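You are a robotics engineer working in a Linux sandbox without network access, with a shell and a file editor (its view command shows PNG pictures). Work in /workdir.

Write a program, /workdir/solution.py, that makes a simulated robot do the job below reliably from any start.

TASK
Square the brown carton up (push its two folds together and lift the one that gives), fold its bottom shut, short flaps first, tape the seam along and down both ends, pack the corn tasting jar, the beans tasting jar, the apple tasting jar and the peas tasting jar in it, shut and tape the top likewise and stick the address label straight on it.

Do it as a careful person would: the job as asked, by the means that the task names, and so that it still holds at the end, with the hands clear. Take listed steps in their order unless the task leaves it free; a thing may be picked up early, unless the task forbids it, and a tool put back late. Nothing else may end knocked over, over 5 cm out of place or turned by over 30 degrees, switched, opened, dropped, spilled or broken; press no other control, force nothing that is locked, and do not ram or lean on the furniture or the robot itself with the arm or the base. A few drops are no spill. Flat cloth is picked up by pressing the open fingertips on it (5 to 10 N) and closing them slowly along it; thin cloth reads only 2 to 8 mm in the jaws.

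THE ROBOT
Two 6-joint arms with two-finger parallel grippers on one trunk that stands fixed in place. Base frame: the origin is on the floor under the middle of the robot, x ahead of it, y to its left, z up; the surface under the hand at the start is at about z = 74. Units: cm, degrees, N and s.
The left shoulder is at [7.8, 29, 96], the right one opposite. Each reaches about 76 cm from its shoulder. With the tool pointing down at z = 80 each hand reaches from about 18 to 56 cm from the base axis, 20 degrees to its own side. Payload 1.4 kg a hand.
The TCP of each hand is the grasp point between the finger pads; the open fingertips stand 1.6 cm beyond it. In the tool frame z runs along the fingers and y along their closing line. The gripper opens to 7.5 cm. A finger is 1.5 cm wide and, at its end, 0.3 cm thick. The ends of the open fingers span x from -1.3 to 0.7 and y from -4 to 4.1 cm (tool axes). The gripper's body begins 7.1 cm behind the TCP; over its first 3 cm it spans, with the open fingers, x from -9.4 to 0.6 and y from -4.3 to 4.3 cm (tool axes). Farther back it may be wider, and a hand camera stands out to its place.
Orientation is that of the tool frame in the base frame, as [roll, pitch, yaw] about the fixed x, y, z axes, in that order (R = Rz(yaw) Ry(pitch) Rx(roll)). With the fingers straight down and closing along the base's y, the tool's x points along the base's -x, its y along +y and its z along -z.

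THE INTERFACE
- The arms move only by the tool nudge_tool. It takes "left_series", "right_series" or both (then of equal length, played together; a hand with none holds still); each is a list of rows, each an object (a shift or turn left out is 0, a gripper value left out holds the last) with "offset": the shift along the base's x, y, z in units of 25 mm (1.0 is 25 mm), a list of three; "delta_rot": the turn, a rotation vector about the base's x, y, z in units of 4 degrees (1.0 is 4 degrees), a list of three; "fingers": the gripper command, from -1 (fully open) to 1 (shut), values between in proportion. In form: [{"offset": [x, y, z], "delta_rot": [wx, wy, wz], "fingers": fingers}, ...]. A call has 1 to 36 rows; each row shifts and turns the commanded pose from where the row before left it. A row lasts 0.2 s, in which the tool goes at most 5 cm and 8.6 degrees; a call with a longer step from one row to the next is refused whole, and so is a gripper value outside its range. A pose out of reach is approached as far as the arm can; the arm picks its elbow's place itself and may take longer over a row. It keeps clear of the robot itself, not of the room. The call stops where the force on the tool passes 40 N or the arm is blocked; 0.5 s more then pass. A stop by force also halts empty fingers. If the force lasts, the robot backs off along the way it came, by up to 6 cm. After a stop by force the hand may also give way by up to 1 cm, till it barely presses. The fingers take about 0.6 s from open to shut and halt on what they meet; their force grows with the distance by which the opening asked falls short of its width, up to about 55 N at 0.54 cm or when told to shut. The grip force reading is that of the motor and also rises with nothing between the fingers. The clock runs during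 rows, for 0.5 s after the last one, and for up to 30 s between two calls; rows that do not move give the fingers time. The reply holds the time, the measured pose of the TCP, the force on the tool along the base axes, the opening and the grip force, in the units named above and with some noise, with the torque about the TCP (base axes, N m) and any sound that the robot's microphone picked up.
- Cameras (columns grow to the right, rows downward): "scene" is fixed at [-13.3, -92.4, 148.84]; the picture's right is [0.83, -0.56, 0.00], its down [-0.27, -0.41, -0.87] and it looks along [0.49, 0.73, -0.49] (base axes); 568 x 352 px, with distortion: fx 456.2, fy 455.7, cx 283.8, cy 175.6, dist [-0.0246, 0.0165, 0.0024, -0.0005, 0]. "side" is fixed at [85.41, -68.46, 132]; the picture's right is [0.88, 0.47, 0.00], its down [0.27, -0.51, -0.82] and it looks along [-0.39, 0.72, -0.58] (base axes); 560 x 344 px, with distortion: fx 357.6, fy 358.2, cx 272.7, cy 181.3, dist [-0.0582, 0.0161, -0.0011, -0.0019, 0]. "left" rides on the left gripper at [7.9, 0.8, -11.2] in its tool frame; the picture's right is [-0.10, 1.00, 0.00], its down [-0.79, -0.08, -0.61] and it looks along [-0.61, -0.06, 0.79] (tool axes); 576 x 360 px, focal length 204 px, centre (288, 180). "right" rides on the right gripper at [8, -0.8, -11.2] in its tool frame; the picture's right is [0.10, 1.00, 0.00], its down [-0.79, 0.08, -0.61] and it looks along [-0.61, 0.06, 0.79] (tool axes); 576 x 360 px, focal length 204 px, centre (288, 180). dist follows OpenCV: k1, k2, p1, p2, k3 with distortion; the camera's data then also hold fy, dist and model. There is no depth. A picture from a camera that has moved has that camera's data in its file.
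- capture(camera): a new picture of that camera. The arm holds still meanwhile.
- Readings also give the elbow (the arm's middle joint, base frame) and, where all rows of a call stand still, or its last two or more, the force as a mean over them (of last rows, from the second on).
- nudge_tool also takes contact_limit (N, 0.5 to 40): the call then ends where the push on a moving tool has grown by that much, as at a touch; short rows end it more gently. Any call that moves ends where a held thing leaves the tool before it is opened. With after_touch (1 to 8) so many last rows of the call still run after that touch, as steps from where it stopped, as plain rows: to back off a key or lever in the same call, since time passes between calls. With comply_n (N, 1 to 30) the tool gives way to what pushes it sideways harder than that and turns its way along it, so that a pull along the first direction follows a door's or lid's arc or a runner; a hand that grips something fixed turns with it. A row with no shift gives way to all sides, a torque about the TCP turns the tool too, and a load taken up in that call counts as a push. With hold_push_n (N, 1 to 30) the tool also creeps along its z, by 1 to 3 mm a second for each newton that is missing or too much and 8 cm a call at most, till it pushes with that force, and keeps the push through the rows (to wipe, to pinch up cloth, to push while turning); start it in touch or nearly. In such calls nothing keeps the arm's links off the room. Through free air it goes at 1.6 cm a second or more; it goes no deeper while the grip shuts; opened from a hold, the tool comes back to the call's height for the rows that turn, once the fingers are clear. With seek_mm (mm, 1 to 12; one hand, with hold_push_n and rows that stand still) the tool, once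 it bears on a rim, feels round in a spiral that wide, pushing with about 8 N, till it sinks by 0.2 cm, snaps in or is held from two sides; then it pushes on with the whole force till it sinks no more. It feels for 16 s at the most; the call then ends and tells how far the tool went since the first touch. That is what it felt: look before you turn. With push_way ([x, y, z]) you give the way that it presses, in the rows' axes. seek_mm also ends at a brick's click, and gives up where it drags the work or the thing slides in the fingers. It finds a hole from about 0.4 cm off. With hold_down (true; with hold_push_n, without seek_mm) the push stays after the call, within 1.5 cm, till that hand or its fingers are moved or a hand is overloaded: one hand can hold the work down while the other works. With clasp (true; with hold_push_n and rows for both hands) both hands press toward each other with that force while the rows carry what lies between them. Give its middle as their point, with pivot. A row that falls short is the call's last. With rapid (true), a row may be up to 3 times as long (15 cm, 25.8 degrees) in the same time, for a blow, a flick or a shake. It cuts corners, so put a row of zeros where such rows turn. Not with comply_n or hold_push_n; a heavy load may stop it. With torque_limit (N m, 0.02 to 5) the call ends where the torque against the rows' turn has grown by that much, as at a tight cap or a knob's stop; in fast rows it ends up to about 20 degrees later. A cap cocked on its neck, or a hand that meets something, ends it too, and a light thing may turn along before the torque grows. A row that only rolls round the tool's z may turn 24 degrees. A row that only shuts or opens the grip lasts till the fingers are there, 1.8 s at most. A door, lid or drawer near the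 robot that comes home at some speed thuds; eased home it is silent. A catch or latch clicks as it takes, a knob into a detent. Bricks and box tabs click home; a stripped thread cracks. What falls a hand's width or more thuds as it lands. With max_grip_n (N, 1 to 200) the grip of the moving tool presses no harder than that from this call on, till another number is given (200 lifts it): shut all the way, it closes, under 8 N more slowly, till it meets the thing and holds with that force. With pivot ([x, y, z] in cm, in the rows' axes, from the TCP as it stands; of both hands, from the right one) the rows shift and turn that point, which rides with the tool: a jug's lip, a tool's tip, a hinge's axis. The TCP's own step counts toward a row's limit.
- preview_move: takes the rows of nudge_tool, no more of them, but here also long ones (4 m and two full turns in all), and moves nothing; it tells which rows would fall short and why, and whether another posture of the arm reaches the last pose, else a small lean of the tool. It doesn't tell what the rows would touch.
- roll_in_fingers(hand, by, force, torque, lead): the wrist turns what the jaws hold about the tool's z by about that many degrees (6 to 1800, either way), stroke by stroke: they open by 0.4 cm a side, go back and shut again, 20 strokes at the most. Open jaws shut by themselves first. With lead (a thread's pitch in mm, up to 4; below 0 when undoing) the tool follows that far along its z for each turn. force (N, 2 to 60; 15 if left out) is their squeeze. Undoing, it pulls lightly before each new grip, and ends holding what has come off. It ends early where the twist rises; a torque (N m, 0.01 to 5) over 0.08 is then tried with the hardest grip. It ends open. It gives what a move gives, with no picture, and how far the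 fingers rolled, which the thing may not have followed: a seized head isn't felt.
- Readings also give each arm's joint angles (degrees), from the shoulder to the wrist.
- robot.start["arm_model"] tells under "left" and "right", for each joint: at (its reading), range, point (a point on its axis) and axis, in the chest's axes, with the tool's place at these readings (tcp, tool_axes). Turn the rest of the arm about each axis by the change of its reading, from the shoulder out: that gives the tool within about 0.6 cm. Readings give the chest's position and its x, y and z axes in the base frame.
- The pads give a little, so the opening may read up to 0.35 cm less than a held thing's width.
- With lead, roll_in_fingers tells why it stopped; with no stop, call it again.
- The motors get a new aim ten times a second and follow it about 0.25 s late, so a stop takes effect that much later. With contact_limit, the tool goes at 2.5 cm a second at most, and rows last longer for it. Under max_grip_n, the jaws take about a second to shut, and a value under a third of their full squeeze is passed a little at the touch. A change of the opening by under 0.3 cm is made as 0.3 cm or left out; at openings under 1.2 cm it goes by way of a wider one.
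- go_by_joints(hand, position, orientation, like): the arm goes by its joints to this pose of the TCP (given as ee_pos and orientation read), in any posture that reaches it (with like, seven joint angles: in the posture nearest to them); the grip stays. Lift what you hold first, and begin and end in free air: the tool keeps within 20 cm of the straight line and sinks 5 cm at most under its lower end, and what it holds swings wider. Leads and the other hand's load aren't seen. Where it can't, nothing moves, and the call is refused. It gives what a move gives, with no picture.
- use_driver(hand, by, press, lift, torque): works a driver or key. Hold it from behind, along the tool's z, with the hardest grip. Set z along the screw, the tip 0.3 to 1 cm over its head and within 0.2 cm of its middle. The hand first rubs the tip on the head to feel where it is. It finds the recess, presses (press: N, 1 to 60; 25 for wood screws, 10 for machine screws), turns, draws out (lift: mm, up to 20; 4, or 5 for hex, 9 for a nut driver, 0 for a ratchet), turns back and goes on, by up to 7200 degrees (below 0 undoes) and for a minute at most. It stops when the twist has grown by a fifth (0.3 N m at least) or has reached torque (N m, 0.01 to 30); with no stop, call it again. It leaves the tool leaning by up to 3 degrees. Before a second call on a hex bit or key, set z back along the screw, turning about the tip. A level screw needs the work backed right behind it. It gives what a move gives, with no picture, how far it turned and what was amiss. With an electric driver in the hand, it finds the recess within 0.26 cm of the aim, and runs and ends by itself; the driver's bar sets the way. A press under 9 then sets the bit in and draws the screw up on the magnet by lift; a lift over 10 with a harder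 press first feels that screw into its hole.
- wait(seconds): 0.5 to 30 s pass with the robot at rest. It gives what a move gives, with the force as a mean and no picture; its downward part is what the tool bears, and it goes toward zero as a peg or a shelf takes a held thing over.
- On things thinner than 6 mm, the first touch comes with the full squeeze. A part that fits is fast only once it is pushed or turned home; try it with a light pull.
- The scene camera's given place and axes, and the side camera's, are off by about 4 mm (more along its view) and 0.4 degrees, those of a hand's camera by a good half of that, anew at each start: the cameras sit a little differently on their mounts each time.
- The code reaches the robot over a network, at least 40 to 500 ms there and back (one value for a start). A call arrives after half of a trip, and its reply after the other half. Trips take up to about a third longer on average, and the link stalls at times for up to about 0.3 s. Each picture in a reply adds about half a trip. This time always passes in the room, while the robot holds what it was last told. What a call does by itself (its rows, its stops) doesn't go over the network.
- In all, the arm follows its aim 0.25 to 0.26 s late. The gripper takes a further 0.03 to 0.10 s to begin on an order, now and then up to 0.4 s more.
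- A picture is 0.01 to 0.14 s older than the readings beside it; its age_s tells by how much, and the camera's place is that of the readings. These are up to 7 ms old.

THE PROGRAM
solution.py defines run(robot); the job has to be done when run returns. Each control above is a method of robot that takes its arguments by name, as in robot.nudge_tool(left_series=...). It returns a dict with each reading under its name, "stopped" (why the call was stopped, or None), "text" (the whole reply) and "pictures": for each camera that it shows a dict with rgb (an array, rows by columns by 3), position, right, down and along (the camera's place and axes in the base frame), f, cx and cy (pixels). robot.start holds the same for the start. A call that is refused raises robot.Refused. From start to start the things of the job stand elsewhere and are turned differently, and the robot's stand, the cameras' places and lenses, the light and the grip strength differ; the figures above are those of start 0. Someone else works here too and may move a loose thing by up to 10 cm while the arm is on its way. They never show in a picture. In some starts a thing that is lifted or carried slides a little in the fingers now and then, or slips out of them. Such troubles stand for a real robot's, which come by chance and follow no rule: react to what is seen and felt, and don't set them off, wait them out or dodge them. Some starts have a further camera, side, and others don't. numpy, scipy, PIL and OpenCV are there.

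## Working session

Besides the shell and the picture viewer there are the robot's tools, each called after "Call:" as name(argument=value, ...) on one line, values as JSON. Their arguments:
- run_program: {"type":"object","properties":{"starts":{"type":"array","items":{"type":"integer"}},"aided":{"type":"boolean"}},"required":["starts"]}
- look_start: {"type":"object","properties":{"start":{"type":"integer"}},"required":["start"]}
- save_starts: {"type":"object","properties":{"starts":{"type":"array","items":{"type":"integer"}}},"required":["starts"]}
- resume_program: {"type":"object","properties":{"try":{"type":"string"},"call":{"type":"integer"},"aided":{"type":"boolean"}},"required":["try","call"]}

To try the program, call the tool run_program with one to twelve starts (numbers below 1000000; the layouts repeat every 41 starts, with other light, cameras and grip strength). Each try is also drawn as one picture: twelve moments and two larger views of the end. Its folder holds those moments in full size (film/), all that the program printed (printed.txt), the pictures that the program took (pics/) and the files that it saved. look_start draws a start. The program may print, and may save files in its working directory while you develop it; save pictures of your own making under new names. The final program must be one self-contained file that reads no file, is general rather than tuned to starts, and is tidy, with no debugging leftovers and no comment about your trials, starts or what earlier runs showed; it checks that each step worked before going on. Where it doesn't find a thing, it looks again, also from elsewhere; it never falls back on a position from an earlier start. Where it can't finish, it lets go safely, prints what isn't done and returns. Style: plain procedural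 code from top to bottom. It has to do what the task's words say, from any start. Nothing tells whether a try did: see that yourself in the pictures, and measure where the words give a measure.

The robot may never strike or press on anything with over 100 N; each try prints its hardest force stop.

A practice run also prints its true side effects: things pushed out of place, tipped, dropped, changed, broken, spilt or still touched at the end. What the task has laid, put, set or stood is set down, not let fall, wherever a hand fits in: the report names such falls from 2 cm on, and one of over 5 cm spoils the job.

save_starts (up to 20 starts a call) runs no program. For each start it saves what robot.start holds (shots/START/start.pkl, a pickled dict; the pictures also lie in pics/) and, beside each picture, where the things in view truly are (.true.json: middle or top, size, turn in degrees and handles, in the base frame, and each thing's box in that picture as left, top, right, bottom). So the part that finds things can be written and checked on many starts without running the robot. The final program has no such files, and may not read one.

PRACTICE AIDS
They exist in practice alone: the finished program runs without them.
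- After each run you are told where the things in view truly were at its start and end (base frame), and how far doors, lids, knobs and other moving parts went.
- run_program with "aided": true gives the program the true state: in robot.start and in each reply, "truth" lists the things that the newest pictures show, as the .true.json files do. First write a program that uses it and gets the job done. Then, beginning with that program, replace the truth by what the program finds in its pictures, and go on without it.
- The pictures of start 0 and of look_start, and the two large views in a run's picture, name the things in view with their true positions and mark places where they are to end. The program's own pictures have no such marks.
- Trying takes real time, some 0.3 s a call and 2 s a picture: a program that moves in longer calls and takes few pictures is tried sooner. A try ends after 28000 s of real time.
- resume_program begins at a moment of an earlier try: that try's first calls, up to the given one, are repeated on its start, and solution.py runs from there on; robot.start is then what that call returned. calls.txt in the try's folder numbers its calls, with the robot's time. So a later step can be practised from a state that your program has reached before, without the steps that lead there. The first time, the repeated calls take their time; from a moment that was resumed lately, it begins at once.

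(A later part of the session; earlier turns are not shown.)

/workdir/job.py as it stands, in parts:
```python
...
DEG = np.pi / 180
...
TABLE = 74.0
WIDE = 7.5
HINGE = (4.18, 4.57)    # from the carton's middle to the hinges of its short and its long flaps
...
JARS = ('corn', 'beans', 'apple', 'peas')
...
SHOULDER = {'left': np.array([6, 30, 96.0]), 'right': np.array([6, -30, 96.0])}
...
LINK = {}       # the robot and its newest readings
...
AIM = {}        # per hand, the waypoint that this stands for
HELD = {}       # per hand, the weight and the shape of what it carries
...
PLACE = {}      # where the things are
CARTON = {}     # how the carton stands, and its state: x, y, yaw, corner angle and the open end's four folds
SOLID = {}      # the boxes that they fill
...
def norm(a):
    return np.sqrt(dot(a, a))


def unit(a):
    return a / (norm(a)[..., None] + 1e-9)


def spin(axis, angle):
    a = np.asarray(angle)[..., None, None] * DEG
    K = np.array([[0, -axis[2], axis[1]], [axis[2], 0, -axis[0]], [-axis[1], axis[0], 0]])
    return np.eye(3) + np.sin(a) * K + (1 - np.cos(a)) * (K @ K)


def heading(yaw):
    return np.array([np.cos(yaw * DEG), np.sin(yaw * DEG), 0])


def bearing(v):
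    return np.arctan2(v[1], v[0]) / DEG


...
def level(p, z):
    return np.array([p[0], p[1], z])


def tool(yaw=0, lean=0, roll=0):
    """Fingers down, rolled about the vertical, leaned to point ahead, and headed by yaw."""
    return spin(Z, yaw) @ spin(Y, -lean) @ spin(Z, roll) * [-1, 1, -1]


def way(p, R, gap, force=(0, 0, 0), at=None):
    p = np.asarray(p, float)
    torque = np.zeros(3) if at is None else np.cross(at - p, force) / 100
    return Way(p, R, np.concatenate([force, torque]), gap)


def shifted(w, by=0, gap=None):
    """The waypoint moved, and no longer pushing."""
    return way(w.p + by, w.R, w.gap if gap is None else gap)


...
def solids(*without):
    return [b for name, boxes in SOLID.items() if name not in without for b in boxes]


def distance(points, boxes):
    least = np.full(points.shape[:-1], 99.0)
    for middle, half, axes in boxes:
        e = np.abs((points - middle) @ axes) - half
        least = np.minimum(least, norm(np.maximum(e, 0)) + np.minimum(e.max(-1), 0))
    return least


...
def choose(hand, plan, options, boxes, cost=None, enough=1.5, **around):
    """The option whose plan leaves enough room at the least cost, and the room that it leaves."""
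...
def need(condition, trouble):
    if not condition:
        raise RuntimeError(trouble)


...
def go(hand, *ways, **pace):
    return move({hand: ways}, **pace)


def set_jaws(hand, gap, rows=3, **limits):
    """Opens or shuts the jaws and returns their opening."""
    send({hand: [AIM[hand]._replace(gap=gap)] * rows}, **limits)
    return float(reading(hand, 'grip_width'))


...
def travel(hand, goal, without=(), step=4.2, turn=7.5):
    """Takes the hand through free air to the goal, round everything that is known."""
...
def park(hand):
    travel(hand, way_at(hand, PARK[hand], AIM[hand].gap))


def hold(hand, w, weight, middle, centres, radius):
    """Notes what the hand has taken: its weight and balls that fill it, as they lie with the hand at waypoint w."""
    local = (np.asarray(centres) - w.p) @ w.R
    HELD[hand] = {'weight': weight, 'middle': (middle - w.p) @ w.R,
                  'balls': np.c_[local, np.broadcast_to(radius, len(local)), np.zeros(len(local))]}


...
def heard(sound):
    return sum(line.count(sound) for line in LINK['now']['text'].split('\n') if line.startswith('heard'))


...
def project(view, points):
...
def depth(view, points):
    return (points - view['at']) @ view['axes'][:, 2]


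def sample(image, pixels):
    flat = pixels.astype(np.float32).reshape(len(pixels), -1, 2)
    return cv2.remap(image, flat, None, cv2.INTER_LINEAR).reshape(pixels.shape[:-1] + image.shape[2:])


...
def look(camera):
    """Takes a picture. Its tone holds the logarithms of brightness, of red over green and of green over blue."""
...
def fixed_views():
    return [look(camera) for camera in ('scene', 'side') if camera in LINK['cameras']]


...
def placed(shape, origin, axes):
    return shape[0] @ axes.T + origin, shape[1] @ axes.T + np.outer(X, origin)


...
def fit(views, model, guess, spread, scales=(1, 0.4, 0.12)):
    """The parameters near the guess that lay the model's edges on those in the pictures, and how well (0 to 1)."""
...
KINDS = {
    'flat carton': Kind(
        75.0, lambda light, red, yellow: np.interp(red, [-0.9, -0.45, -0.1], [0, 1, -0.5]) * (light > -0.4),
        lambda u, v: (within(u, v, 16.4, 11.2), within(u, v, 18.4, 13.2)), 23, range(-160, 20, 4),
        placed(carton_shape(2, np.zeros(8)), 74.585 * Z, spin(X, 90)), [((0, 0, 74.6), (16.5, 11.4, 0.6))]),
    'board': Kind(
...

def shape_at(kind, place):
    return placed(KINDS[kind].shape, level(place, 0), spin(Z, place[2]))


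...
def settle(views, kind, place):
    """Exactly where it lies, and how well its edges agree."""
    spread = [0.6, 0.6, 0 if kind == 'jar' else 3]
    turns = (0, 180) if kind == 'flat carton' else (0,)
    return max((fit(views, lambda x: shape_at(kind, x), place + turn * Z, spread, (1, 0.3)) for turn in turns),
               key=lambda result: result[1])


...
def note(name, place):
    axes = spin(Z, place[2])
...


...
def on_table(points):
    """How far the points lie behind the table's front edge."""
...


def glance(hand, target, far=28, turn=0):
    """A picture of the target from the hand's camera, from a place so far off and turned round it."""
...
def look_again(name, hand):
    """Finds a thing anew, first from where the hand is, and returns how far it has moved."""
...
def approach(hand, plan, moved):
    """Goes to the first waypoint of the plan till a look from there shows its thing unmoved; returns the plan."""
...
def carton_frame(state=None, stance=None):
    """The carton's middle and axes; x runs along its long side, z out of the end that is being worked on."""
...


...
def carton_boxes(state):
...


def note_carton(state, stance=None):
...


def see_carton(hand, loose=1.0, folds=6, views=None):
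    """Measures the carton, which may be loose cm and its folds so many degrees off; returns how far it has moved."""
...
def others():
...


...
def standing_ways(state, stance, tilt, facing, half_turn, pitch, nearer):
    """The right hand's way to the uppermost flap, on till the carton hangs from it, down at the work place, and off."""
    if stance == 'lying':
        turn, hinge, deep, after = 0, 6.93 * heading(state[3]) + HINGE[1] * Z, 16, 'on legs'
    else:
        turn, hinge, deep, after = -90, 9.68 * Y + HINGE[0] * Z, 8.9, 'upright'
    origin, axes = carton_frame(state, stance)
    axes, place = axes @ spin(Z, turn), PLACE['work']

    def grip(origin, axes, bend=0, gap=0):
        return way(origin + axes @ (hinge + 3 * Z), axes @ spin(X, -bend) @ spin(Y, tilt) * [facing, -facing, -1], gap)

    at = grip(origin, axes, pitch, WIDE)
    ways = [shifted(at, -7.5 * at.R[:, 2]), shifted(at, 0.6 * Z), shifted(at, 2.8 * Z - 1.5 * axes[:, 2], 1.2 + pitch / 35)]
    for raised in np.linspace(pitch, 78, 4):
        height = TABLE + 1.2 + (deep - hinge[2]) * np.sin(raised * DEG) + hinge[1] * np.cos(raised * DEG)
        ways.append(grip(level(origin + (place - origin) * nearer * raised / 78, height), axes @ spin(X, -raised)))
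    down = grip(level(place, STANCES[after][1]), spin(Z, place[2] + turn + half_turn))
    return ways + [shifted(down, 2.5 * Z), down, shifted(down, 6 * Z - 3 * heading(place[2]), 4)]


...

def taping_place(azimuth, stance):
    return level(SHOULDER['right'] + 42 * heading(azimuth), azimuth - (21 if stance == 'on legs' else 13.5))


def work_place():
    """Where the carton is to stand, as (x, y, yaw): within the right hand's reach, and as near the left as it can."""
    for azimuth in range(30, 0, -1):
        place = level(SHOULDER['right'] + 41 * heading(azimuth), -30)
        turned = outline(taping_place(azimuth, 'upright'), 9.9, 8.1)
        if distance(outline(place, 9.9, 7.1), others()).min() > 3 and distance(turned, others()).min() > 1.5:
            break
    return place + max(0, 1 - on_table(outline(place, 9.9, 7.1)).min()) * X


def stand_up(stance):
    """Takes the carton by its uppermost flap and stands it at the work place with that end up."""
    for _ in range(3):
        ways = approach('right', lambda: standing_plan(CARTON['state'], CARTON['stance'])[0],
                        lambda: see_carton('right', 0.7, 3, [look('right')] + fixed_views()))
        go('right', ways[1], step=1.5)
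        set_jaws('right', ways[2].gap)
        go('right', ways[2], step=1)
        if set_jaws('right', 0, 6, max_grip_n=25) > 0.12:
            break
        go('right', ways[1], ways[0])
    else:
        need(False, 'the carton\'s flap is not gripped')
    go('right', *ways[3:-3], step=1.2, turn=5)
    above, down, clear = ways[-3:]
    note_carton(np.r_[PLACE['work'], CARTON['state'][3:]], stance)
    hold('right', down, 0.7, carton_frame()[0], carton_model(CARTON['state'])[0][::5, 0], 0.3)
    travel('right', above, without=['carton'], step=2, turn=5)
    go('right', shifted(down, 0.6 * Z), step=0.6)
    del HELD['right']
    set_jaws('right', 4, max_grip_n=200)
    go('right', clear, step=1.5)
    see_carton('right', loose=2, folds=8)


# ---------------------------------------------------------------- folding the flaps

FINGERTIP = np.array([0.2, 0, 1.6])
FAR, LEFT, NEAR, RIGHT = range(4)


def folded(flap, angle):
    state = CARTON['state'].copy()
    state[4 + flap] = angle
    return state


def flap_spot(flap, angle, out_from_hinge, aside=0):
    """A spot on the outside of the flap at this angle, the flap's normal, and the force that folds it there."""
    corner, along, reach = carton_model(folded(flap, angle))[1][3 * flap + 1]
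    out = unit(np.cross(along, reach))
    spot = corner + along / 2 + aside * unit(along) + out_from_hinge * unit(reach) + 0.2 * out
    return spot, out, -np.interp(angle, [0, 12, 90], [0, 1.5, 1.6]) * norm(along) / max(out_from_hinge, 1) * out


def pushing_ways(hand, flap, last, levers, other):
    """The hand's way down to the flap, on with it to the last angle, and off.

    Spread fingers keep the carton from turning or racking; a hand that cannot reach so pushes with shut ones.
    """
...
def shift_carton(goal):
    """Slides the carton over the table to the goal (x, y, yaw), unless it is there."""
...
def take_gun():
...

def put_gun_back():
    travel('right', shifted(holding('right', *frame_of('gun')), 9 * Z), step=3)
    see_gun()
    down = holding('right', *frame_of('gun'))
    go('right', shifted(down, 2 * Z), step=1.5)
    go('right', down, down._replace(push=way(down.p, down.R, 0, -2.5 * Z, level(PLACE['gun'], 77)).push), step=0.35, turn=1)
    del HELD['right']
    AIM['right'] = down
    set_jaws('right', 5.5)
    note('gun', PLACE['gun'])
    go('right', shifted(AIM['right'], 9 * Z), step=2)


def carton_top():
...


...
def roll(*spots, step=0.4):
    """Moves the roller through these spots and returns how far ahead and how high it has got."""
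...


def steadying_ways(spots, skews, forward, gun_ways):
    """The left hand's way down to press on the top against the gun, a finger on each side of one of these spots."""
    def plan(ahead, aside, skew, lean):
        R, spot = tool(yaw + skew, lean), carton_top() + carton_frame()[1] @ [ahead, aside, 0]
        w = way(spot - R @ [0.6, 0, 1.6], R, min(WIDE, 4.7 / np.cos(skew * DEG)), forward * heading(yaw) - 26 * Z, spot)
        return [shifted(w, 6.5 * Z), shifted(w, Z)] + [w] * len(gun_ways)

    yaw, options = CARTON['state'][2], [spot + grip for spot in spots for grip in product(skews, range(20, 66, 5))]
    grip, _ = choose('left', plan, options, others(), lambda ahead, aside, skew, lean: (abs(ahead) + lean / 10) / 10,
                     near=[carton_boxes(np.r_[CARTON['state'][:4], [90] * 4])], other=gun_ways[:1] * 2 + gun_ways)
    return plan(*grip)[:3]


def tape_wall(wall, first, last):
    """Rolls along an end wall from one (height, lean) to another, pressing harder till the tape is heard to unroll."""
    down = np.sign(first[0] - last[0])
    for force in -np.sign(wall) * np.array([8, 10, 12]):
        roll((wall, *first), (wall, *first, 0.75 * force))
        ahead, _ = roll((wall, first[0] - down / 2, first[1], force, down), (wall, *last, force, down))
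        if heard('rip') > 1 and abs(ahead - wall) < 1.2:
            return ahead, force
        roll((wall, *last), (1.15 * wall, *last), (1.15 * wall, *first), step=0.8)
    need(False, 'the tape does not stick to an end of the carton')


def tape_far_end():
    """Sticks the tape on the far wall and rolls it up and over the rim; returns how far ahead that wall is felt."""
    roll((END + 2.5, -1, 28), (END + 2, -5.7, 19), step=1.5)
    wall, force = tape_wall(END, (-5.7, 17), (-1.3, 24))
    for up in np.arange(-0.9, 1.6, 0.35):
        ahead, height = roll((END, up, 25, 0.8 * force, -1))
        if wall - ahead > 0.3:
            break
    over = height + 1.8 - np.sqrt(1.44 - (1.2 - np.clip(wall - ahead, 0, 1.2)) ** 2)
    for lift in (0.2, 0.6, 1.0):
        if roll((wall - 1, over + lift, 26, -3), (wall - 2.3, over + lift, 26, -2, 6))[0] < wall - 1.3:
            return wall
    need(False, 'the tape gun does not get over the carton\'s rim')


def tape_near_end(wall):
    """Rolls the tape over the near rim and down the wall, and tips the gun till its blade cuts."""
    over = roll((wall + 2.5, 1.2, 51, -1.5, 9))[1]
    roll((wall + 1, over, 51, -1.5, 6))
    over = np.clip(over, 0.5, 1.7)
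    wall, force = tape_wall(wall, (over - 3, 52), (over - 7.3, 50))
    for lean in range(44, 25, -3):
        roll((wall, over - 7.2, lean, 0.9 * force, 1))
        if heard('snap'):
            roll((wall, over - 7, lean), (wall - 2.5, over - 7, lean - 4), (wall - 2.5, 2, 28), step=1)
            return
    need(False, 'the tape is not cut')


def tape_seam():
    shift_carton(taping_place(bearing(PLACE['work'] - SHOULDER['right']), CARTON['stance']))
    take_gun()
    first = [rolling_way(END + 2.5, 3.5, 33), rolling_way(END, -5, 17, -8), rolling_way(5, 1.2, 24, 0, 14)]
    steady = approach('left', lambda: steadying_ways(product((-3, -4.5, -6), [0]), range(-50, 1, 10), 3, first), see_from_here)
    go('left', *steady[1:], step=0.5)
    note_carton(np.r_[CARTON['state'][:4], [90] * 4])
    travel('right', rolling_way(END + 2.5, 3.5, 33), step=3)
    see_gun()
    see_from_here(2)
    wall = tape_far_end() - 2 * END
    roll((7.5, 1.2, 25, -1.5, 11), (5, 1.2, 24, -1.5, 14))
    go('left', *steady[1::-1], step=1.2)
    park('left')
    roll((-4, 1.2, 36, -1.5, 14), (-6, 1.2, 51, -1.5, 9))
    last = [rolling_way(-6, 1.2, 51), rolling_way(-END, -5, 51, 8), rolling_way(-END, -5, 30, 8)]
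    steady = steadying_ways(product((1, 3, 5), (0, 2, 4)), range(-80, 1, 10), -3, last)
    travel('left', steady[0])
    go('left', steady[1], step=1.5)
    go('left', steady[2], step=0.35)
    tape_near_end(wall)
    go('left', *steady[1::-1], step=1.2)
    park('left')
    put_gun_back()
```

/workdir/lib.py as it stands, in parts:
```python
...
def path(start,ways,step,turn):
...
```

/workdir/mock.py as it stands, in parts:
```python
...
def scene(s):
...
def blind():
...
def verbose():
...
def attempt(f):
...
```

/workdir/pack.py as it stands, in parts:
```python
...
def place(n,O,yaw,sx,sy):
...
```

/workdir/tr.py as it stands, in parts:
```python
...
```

View /workdir/tmp/m.png

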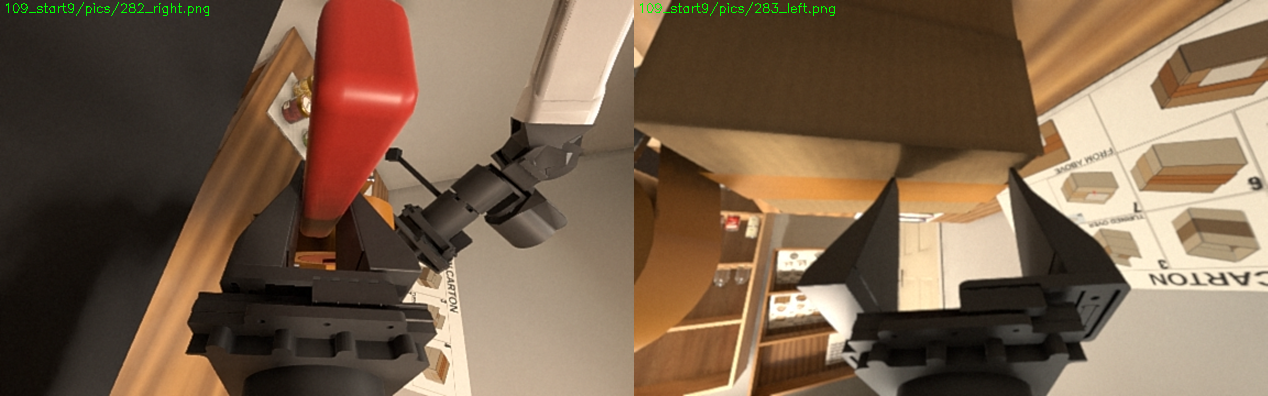

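```bash
cd /workdir && cat src/p2_see.py && sed -n '1,/^def profiles/p' src/p3_fit.py
```

```text
# ---------------------------------------------------------------- pictures

CUBE = np.array(list(product((-1, 1), repeat=3)))


def aim_views(views):
    """Sets where each picture was truly taken from."""
    for camera, fault in FAULT.items():
        own = [v for v in views if v['camera'] == camera]
        p, R, mount = np.zeros((len(own), 3)), [np.eye(3)] * len(own), fault
        if own and camera in HANDS:
            q, give = np.array([v['joints'] for v in own]).swapaxes(0, 1)
            p, R = frames(camera, q + misreading(camera, q, fault) - give)[:2]
            p, mount = p + fault[12:15], fault[6:12]
        turn = Rotation.from_rotvec(mount[:3], degrees=True).as_matrix()
        for v, origin, axes in zip(own, p, R):
            v['at'], v['axes'] = origin + axes @ (v['mount'][0] + mount[3:]), axes @ turn @ v['mount'][1]


def project(view, points):
    d = (points - view['at']) @ view['axes']
    x, y = np.moveaxis(d[..., :2] / np.maximum(d[..., 2:], 0.3), -1, 0)
    if view['dist'].any():
        k1, k2, p1, p2, k3 = view['dist']
        r = np.minimum(x * x + y * y, 1.5)
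        s = 1 + r * (k1 + r * (k2 + r * k3))
        x, y = x * s + 2 * p1 * x * y + p2 * (r + 2 * x * x), y * s + p1 * (r + 2 * y * y) + 2 * p2 * x * y
    return np.stack([x, y], -1) * view['focus'] + view['centre']


def depth(view, points):
    return (points - view['at']) @ view['axes'][:, 2]


def sample(image, pixels):
    flat = pixels.astype(np.float32).reshape(len(pixels), -1, 2)
    return cv2.remap(image, flat, None, cv2.INTER_LINEAR).reshape(pixels.shape[:-1] + image.shape[2:])


def arm_hulls(hand):
    """Sets of points whose hulls cover the arm and what it holds."""
    p, R, _, joints = frames(hand, true_joints(hand))
    half = reading(hand, 'grip_width') / 2
    finger = np.array([(0.8, -0.2, 1.8), (0.8, 0.5, 1.8), (-1.5, -0.2, 1.8), (-1.5, 0.6, 1.8), (0.8, -0.2, -7.1),
                       (0.8, 3.1, -7.1), (-9.4, -0.2, -6.5), (-9.4, 3.1, -7.1)]) + half * Y
    parts = [finger, finger * [1, -1, 1], CUBE * [5.1, max(half + 3, 4.5), 0.6] - [4.3, 0, 7.6],
             CUBE * [5.1, 4.5, 2] - [4.3, 0, 10], CUBE * [3.6, 3.6, 4.5] - [4.4, 0, 16],
             CUBE * [5, 2.4, 2] + [5.5, 0, -11.5]]
    if hand in HELD:
        balls = HELD[hand]['balls']
        parts.append((balls[:, None, :3] + 0.8 * CUBE * balls[:, None, 3:4]).reshape(-1, 3))
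    links = [np.concatenate([a + 3.4 * CUBE, b + 3.4 * CUBE]) for a, b in zip(joints[1:4], joints[2:5])]
    return [hull + FAULT[hand][12:15] for hull in [p + part @ R.T for part in parts] + links]


def look(camera):
    """Takes a picture. Its tone holds the logarithms of brightness, of red over green and of green over blue."""
    picture = LINK['robot'].capture(camera=camera)['pictures'][camera]
    at = np.array(picture['position'], float)
    axes = Rotation.from_matrix(np.c_[picture['right'], picture['down'], picture['along']]).as_matrix()
    red, green, blue = cv2.split(np.log(cv2.GaussianBlur(picture['rgb'].astype(np.float32), (0, 0), 0.6) + 12))
    view = {'camera': camera, 'rgb': picture['rgb'], 'mount': (at, axes),
            'focus': np.array([picture['f'], picture.get('fy', picture['f'])]),
            'centre': np.array([picture['cx'], picture['cy']]) - 0.5,
            'dist': np.array(picture.get('dist', np.zeros(5)), float),
            'tone': cv2.merge([green, 3 * (red - green), 1.5 * (green - blue)]),
            'clear': np.full(red.shape, 999, np.float32)}
    if camera in HANDS:
        p, R = read_pose(camera)
        q = joints_for(camera, p, R)[0]
        view['mount'] = (at - p) @ R, R.T @ axes
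        view['joints'] = q, q + misreading(camera, q, FAULT[camera]) - true_joints(camera)
    aim_views([view])
    for hull in arm_hulls('left') + arm_hulls('right'):
        ahead = depth(view, hull)
        if ahead.min() > 0.3:
            outline = cv2.convexHull(np.clip(project(view, hull), -9000, 9000).astype(np.int32))
            covered = cv2.fillConvexPoly(np.zeros(red.shape, np.uint8), outline, 1) > 0
            view['clear'][covered] = np.minimum(view['clear'][covered], ahead.mean())
    return view


def fixed_views():
    return [look(camera) for camera in ('scene', 'side') if camera in LINK['cameras']]
# ---------------------------------------------------------------- shapes and their edges in the pictures

def pieces(corners, counts):
    """A line through the corners, cut into so many pieces a side."""
    corners = np.asarray(corners, float)
    sides = zip(corners, corners[1:], np.broadcast_to(counts, len(corners) - 1))
    points = np.concatenate([np.linspace(a, b, n, endpoint=False) for a, b, n in sides] + [corners[-1:]])
    return np.stack([points[:-1], points[1:]], 1)


def joined(shapes):
    """A shape is a pair: pieces of its edges, and the rectangles (corner, side, side) that may hide them."""
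    return tuple(np.concatenate(part) for part in zip(*shapes))


def placed(shape, origin, axes):
    return shape[0] @ axes.T + origin, shape[1] @ axes.T + np.outer(X, origin)


def ring(middle, radius, count=12):
    return pieces([middle + radius * heading(a) for a in np.linspace(0, 360, count + 1)], 1), np.zeros((0, 3, 3))


def block(middle, half):
    middle, sides = np.asarray(middle, float), np.diag(half)
    square = np.array([(1, 1, 0), (-1, 1, 0), (-1, -1, 0), (1, -1, 0), (1, 1, 0)])
    counts = [max(2, int(0.8 * half[k % 2])) for k in range(4)]
    edges = [pieces(middle + (square + s * Z) * half, counts) for s in ((1, -1) if half[2] > 0.1 else (1,))]
    if half[2] > 1.5:
        edges += [pieces(middle + np.array([c - Z, c + Z]) * half, 3) for c in square[:4]]
    faces = [[middle + s * sides[k] - sides[k - 1] - sides[k - 2], 2 * sides[k - 1], 2 * sides[k - 2]]
             for k in range(3) for s in (1, -1)]
    return np.concatenate(edges), np.array(faces)


def unblocked(eye, points, faces):
    corner, a, b = faces.swapaxes(0, 1)
    normal, ray = unit(np.cross(a, b)), points - eye
    t = dot(corner - eye, normal) / (ray @ normal.T + 1e-9)
    hit = eye + t[..., None] * ray[:, None] - corner
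    inside = np.maximum(np.abs(dot(hit, a) / dot(a, a) - 0.5), np.abs(dot(hit, b) / dot(b, b) - 0.5)) < 0.5
    return ~((t > 0) & (t < 1) & inside & (np.abs(dot(points[:, None] - corner, normal)) > 0.1)).any(1)


def profiles(view, shape, span):
```

```bash
cd /workdir && python3 - <<'E'
def edit(f,*pairs):
    s=open('src/'+f).read()
    for a,b in pairs:
        assert a in s,(f,a); s=s.replace(a,b)
    open('src/'+f,'w').write(s)
open('ed.py','w').write('''def edit(f,*pairs):
    import glob; f=glob.glob('/workdir/src/p%s*'%f)[0]; s=open(f).read()
    for p in pairs:
        if len(p)==2: assert p[0] in s,(f,p[0]); s=s.replace(*p)
        else: a=s.index(p[0]); b=s.index(p[1],a) if p[1] else len(s); s=s[:a]+p[2]+s[b:]
    open(f,'w').write(s)
''')
from ed import edit
edit(8,('def steadying_ways','def tape_far_end','''def steadying_ways(spots, skews, forward, gun_ways):
    """The left hand's way down to press on the top against the gun, a finger on each side of one of these spots."""
    def plan(ahead, aside, skew, lean):
        R, spot = tool(yaw + skew, lean), carton_top() + carton_frame()[1] @ [ahead, aside, 0]
        gap = 3 if aside else 4.7 / np.cos(skew * DEG)
        w = way(spot - R @ [0.6, 0, 1.6], R, gap, forward * heading(yaw) - 26 * Z, spot)
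        return [shifted(w, 6.5 * Z), shifted(w, Z)] + [w] * len(gun_ways)

    yaw, options = CARTON['state'][2], [spot + grip for spot in spots for grip in product(skews, range(20, 66, 5))]
    grip, _ = choose('left', plan, options, others(), lambda ahead, aside, skew, lean: (abs(ahead) + lean / 10) / 10,
                     near=[carton_boxes(np.r_[CARTON['state'][:4], [90] * 4])], other=gun_ways[:1] * 2 + gun_ways)
    return plan(*grip)[:3]


def tape_wall(wall, first, last, force):
    """Rolls along an end wall from one (height, lean) to another, pressing harder till the tape is heard to unroll."""
    down = np.sign(force)
    for force in force + down * np.array([0, 2, 4]):
        roll((wall, *first), (wall, *first, 0.75 * force))
        ahead, _ = roll((wall, first[0] - down / 2, first[1], force, down), (wall, *last, force, down))
        if heard('rip') and abs(ahead - wall) < 1.5:
            return ahead, force
        roll((wall, *last), (1.15 * wall, *last), (1.15 * wall, *first), step=0.8)
    need(False, 'the tape does not stick to an end of the carton')


'''),("(-1.3, 24))","(-1.3, 24), -6.5)"),("(over - 7.3, 50))","(over - 7.3, 50), 8.5)"),
("""def tape_seam():
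    shift_carton(taping_place(bearing(PLACE['work'] - SHOULDER['right']), CARTON['stance']))
    take_gun()
""","def run_tape():\n"),("(0, 2, 4)","(2, 3.5)"),
("""    put_gun_back()
""",'''

def tape_shown(views, start, end, out):
    """How much more orange than the card beside it each stretch of this line is, on the face that looks out so."""
    origin, axes = carton_top(), carton_frame()[1]
    points = origin + (np.linspace(start, end, 6)[:, None] + np.outer([-0.6, 0, 0.6, -5.6, -4.8, 4.8, 5.6], Y)) @ axes.T
    shown = [np.zeros(6)]
    for view in views:
        pixels = project(view, points)
        seen = (sample(view['clear'], pixels) > 990).all(1) & (unit(view['at'] - points[:, 1]) @ axes @ out > 0.25)
        orange = sample(view['tone'], pixels)[..., 1:].sum(-1)
        shown.append(seen * (orange[:, :3].min(1) - np.median(orange[:, 3:], axis=1)))
    return np.max(shown, axis=0)


def seam_is_taped():
    """Whether the tape shows along the top and down the near end; the far end is heard to stick."""
    near_rim, views = carton_top() - 9.85 * heading(CARTON['state'][2]), fixed_views()
    for turn in (-15, 15, -45):
        views.append(glance('right', near_rim, 22, turn))
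        see_carton('right', 0.7, 3, views)
        along, down = tape_shown(views, -8 * X, 8 * X, Z), tape_shown(views, (-9.85, 0, -1.2), (-9.85, 0, -3), -X)
        if min(along.min(), down.min()) > 0.25:
            return True
    return False


def tape_seam():
    for _ in range(2):
        shift_carton(taping_place(PLACE['work'], CARTON['stance']))
        take_gun()
        run_tape()
        put_gun_back()
        if seam_is_taped():
            return
    need(False, 'the seam is not taped')
'''))
edit(5,("def taping_place(azimuth, stance):\n","def taping_place(work, stance):\n    \"\"\"The work place, turned as the right wrist needs it for taping and packing.\"\"\"\n    azimuth = bearing(work - SHOULDER['right'])\n"),
("taping_place(azimuth, 'upright')","taping_place(place, 'upright')"),
("    axes, place = axes @ spin(Z, turn), PLACE['work']\n","    axes, place = axes @ spin(Z, turn), standing_place(after)\n"),
("def stand_up(stance):","""def standing_place(stance):
    return PLACE['work'] if stance == 'on legs' else taping_place(PLACE['work'], stance)


def stand_up(stance):"""),
("note_carton(np.r_[PLACE['work'], CARTON","note_carton(np.r_[standing_place(stance), CARTON"),
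("    see_carton('right', loose=2, folds=8)\n",'''    see_carton('right', loose=2, folds=8)
    draw_carton(standing_place(stance))


def draw_carton(goal):
    """Draws the open carton to the goal (x, y, yaw) by its right flap, unless it is there."""
    def plan():
        def ways(lean):
            places, z = np.linspace(CARTON['state'][:3], goal, 5), carton_frame()[0][2] + HINGE[1] + 3
            drawn = [way(level(place, z) - 6.93 * heading(place[2] + 90), tool(place[2], lean), 0) for place in places]
            return [shifted(drawn[0], 7 * Z, 4), shifted(drawn[0], gap=4)] + drawn + [shifted(drawn[-1], 7 * Z, 3)]

        return ways(*choose('right', ways, product(range(0, 46, 5)), others(), lambda lean: lean / 30)[0])

    for _ in range(4):
        if (np.abs(CARTON['state'][:3] - goal) < [2, 2, 5]).all():
            return
        _, at, *drawn, clear = approach('right', plan, see_from_here)
        go('right', at, step=1.5)
        set_jaws('right', 0, 6, max_grip_n=40)
        go('right', *drawn, step=0.7, turn=3)
        set_jaws('right', 3, max_grip_n=200)
        go('right', clear, step=1.5)
        note_carton(np.r_[goal, CARTON['state'][3:]])
        see_carton('right', 1.2)
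    need(False, 'the carton does not go where it is drawn')
'''))
edit(4,("""    return placed(KINDS[kind].shape, level(place, 0), spin(Z, place[2]))
""","""    return placed(KINDS[kind].shape, footing(place) if kind == 'jar' else level(place, 0), spin(Z, place[2]))
"""),("def shape_at(kind, place):","""def footing(place):
    \"\"\"Where a jar's shape begins: lower if it stands off the board.\"\"\"
    return level(place, -0.8 * ('board' in SOLID and distance(level(place, 74.4), SOLID['board']) > 0))


def shape_at(kind, place):"""),
("""    return max((fit(views, lambda x: shape_at(kind, x), place + turn * Z, spread, (1, 0.3)) for turn in turns),
               key=lambda result: result[1])
""","""    place, score = max((fit(views, lambda x: shape_at(kind, x), place + turn * Z, spread, (1, 0.3)) for turn in turns),
                       key=lambda result: result[1])
    points = shape_at(kind, place)[0].mean(1)
    framed = np.any([(sample(v['clear'], project(v, points)) > 0) & (depth(v, points) > 3) for v in views], axis=0)
    return place, score * min(1, framed.mean() / 0.75) ** 2
"""))
open('src/p9_pack.py','w').write('''# ---------------------------------------------------------------- packing

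SLOTS = dict(zip(JARS, ((3.8, 3.2), (-3.8, 3.2), (3.8, -3.2), (-3.8, -3.2))))
JAR_GRIP = 79.8


def jar_ways(place, R):
    """The hand above and at a jar that stands at this place."""
    at = way(footing(place) + JAR_GRIP * Z + 0.3 * level(R[:, 0], 0), R, WIDE)
    return [shifted(at, 7.5 * Z), at]


def jar_grip(hand, jar, places, leans):
    """At which of the places, and how, the hand best holds the jar, and the room that this leaves."""
    def plan(place, turn, lean):
        return jar_ways(place, tool(bearing(place - SHOULDER[hand]) + turn, lean))

    grip, spare = choose(hand, plan, product(places, range(-90, 91, 15), leans), solids('table', jar),
                         lambda place, turn, lean: abs(turn) / 300 + lean / 60, enough=2)
    return grip[0], grip[2], plan(*grip), spare


def take_jar(hand, jar, leans):
    """Lifts the jar and returns the lean of the hand."""
    for _ in range(3):
        above, at = approach(hand, lambda: jar_grip(hand, jar, [PLACE[jar]], leans)[2], lambda: look_again(jar, hand))
        go(hand, at, step=1.2)
        if 4.3 < set_jaws(hand, 0, 5, max_grip_n=200) < 5.7:
            foot = footing(PLACE[jar])
            hold(hand, at, 1.5, foot + 77.9 * Z, [foot + 77.2 * Z], 2.7)
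            HELD[hand]['frame'] = (foot - at.p) @ at.R, at.R.T
            del SOLID[jar]
            go(hand, shifted(above, gap=0), step=1.5)
            return np.arccos(-at.R[2, 2]) / DEG
        set_jaws(hand, WIDE)
        go(hand, above)
    need(False, 'the %s jar is not gripped' % jar)


def over_foot(hand, foot, R):
    """The waypoint, turned so, at which the held jar stands on this footing."""
    offset, turn = HELD[hand]['frame']
    return way(foot + 77.9 * Z - R @ (offset + 77.9 * turn[:, 2]), R, 0)


def set_jar_down(hand, down, gap):
    go(hand, shifted(down, 1.5 * Z), step=1.2)
    go(hand, down, way(down.p, down.R, 0, -3.5 * Z), step=0.3)
    del HELD[hand]
    AIM[hand] = down
    set_jaws(hand, gap)


def relay_jar(jar):
    """The left hand sets the jar down where the right one reaches it."""
    spots = np.array(list(product(range(21, 48, 2), range(-18, 18, 2), [TABLE + 0.4])))
    spots = spots[(on_table(spots) > 4) & (distance(spots, solids('table')) > 4)]
    spots = spots[(norm(spots - SHOULDER['right']) < 53) & (norm(spots - SHOULDER['left']) < 58)]
    need(len(spots), 'there is no room to pass a jar over')
    spot = jar_grip('right', jar, spots, [0])[0]
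    lean = take_jar('left', jar, [lean for lean in (0, 12, 24, 36) if jar_grip('left', jar, [spot], [lean])[3] > 0.5] or [36])
    above = jar_grip('left', jar, [spot], [lean])[2][0]
    travel('left', shifted(above, gap=0), step=3)
    set_jar_down('left', over_foot('left', footing(spot), above.R), WIDE)
    note(jar, spot)
    go('left', above)
    park('left')


def slot_ways(jar):
    """The right hand's way in over the flaps and down with the jar, its camera over the nearer long flap."""
    def plan(ahead, lean):
        entry = level(origin + ahead * axes[:, 0], 97.3)
        return [way(entry, spin(across, -lean) @ R, 0), way(entry - 6 * Z, spin(across, -lean / 3) @ R, 0),
                shifted(down, 7.3 * Z), down]

    (origin, axes), (x, y) = carton_frame(), SLOTS[jar]
    R, across = tool(CARTON['state'][2] - 90 * np.sign(y)), heading(bearing(origin - SHOULDER['right']) + 90)
    down = over_foot('right', level(origin + axes @ [x, y, 0], -0.1), R)
    return plan(*choose('right', plan, product((-3.5, -2), (0, 6, 12, 18)), others(), lambda ahead, lean: lean / 30)[0])


def pack_jar(jar):
    if jar_grip('right', jar, [PLACE[jar]], [0])[3] < 0.7:
        relay_jar(jar)
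    take_jar('right', jar, [0])
    *above, down = approach('right', lambda: slot_ways(jar), see_from_here)
    go('right', *above, step=1.2, turn=4)
    set_jar_down('right', down, 6.1)
    del PLACE[jar]
    go('right', *[shifted(w, gap=6.1) for w in above[::-1]], step=1.5, turn=4)
    views = [look('right')] + fixed_views()
    see_carton('right', 0.7, 6, views)
    origin, axes = carton_frame()
    _, score = fit(views[:1], lambda x: placed(KINDS['jar'].shape, level(origin + axes @ level(x, 0), 0), axes), SLOTS[jar], [0.6, 0.6])
    need(score > 0.2, 'the %s jar is not seen standing in the carton' % jar)
''')
E
cat build.py; python3 build.py; cat > tmp/t9.py <<'E'
import sys; sys.path.insert(0,'/workdir')
from mock import *
blind(); L=verbose(); job.fit=lambda *a:(0,1)
for s in map(int,sys.argv[1:]):
    scene(s); del SOLID['flat carton']; PLACE['work']=work_place(); note_carton(np.r_[standing_place('upright'),90,0,0,0,0],'upright'); LINK['robot'].stop=5.1
    o=[]; t=time.time()
    for j in JARS:
        L.clear(); e=attempt(lambda:pack_jar(j)); l=[x for x in L if x[0]=='!' or float(x.split(')')[-1])<0.8][:]
        o.append('%s %s%s'%(j[0],[x.replace('array','')[:44] for x in dict.fromkeys(l[1:])],e))
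        if e: break
    L.clear(); e=attempt(lambda:draw_carton(PLACE['work']))
    print(s,'%.0fs'%(time.time()-t),*o,L[:1],e)
E
python3 tmp/t9.py 9 0 21
```

```text
import glob
src='\n\n'.join(open(f).read().rstrip()+'\n' for f in sorted(glob.glob('/workdir/src/p*.py')))
open('/workdir/job.py','w').write(src)
print(len(src.split('\n')),'lines')
1843 lines
9 3s c [] b [] a [] p [] ['r(5,)3.1'] 
0 2s c [] b [] a [] p [] ['r(5,)3.1'] 
21 1s c [] b [] a [] p [] ['r(5,)3.1'] 
```

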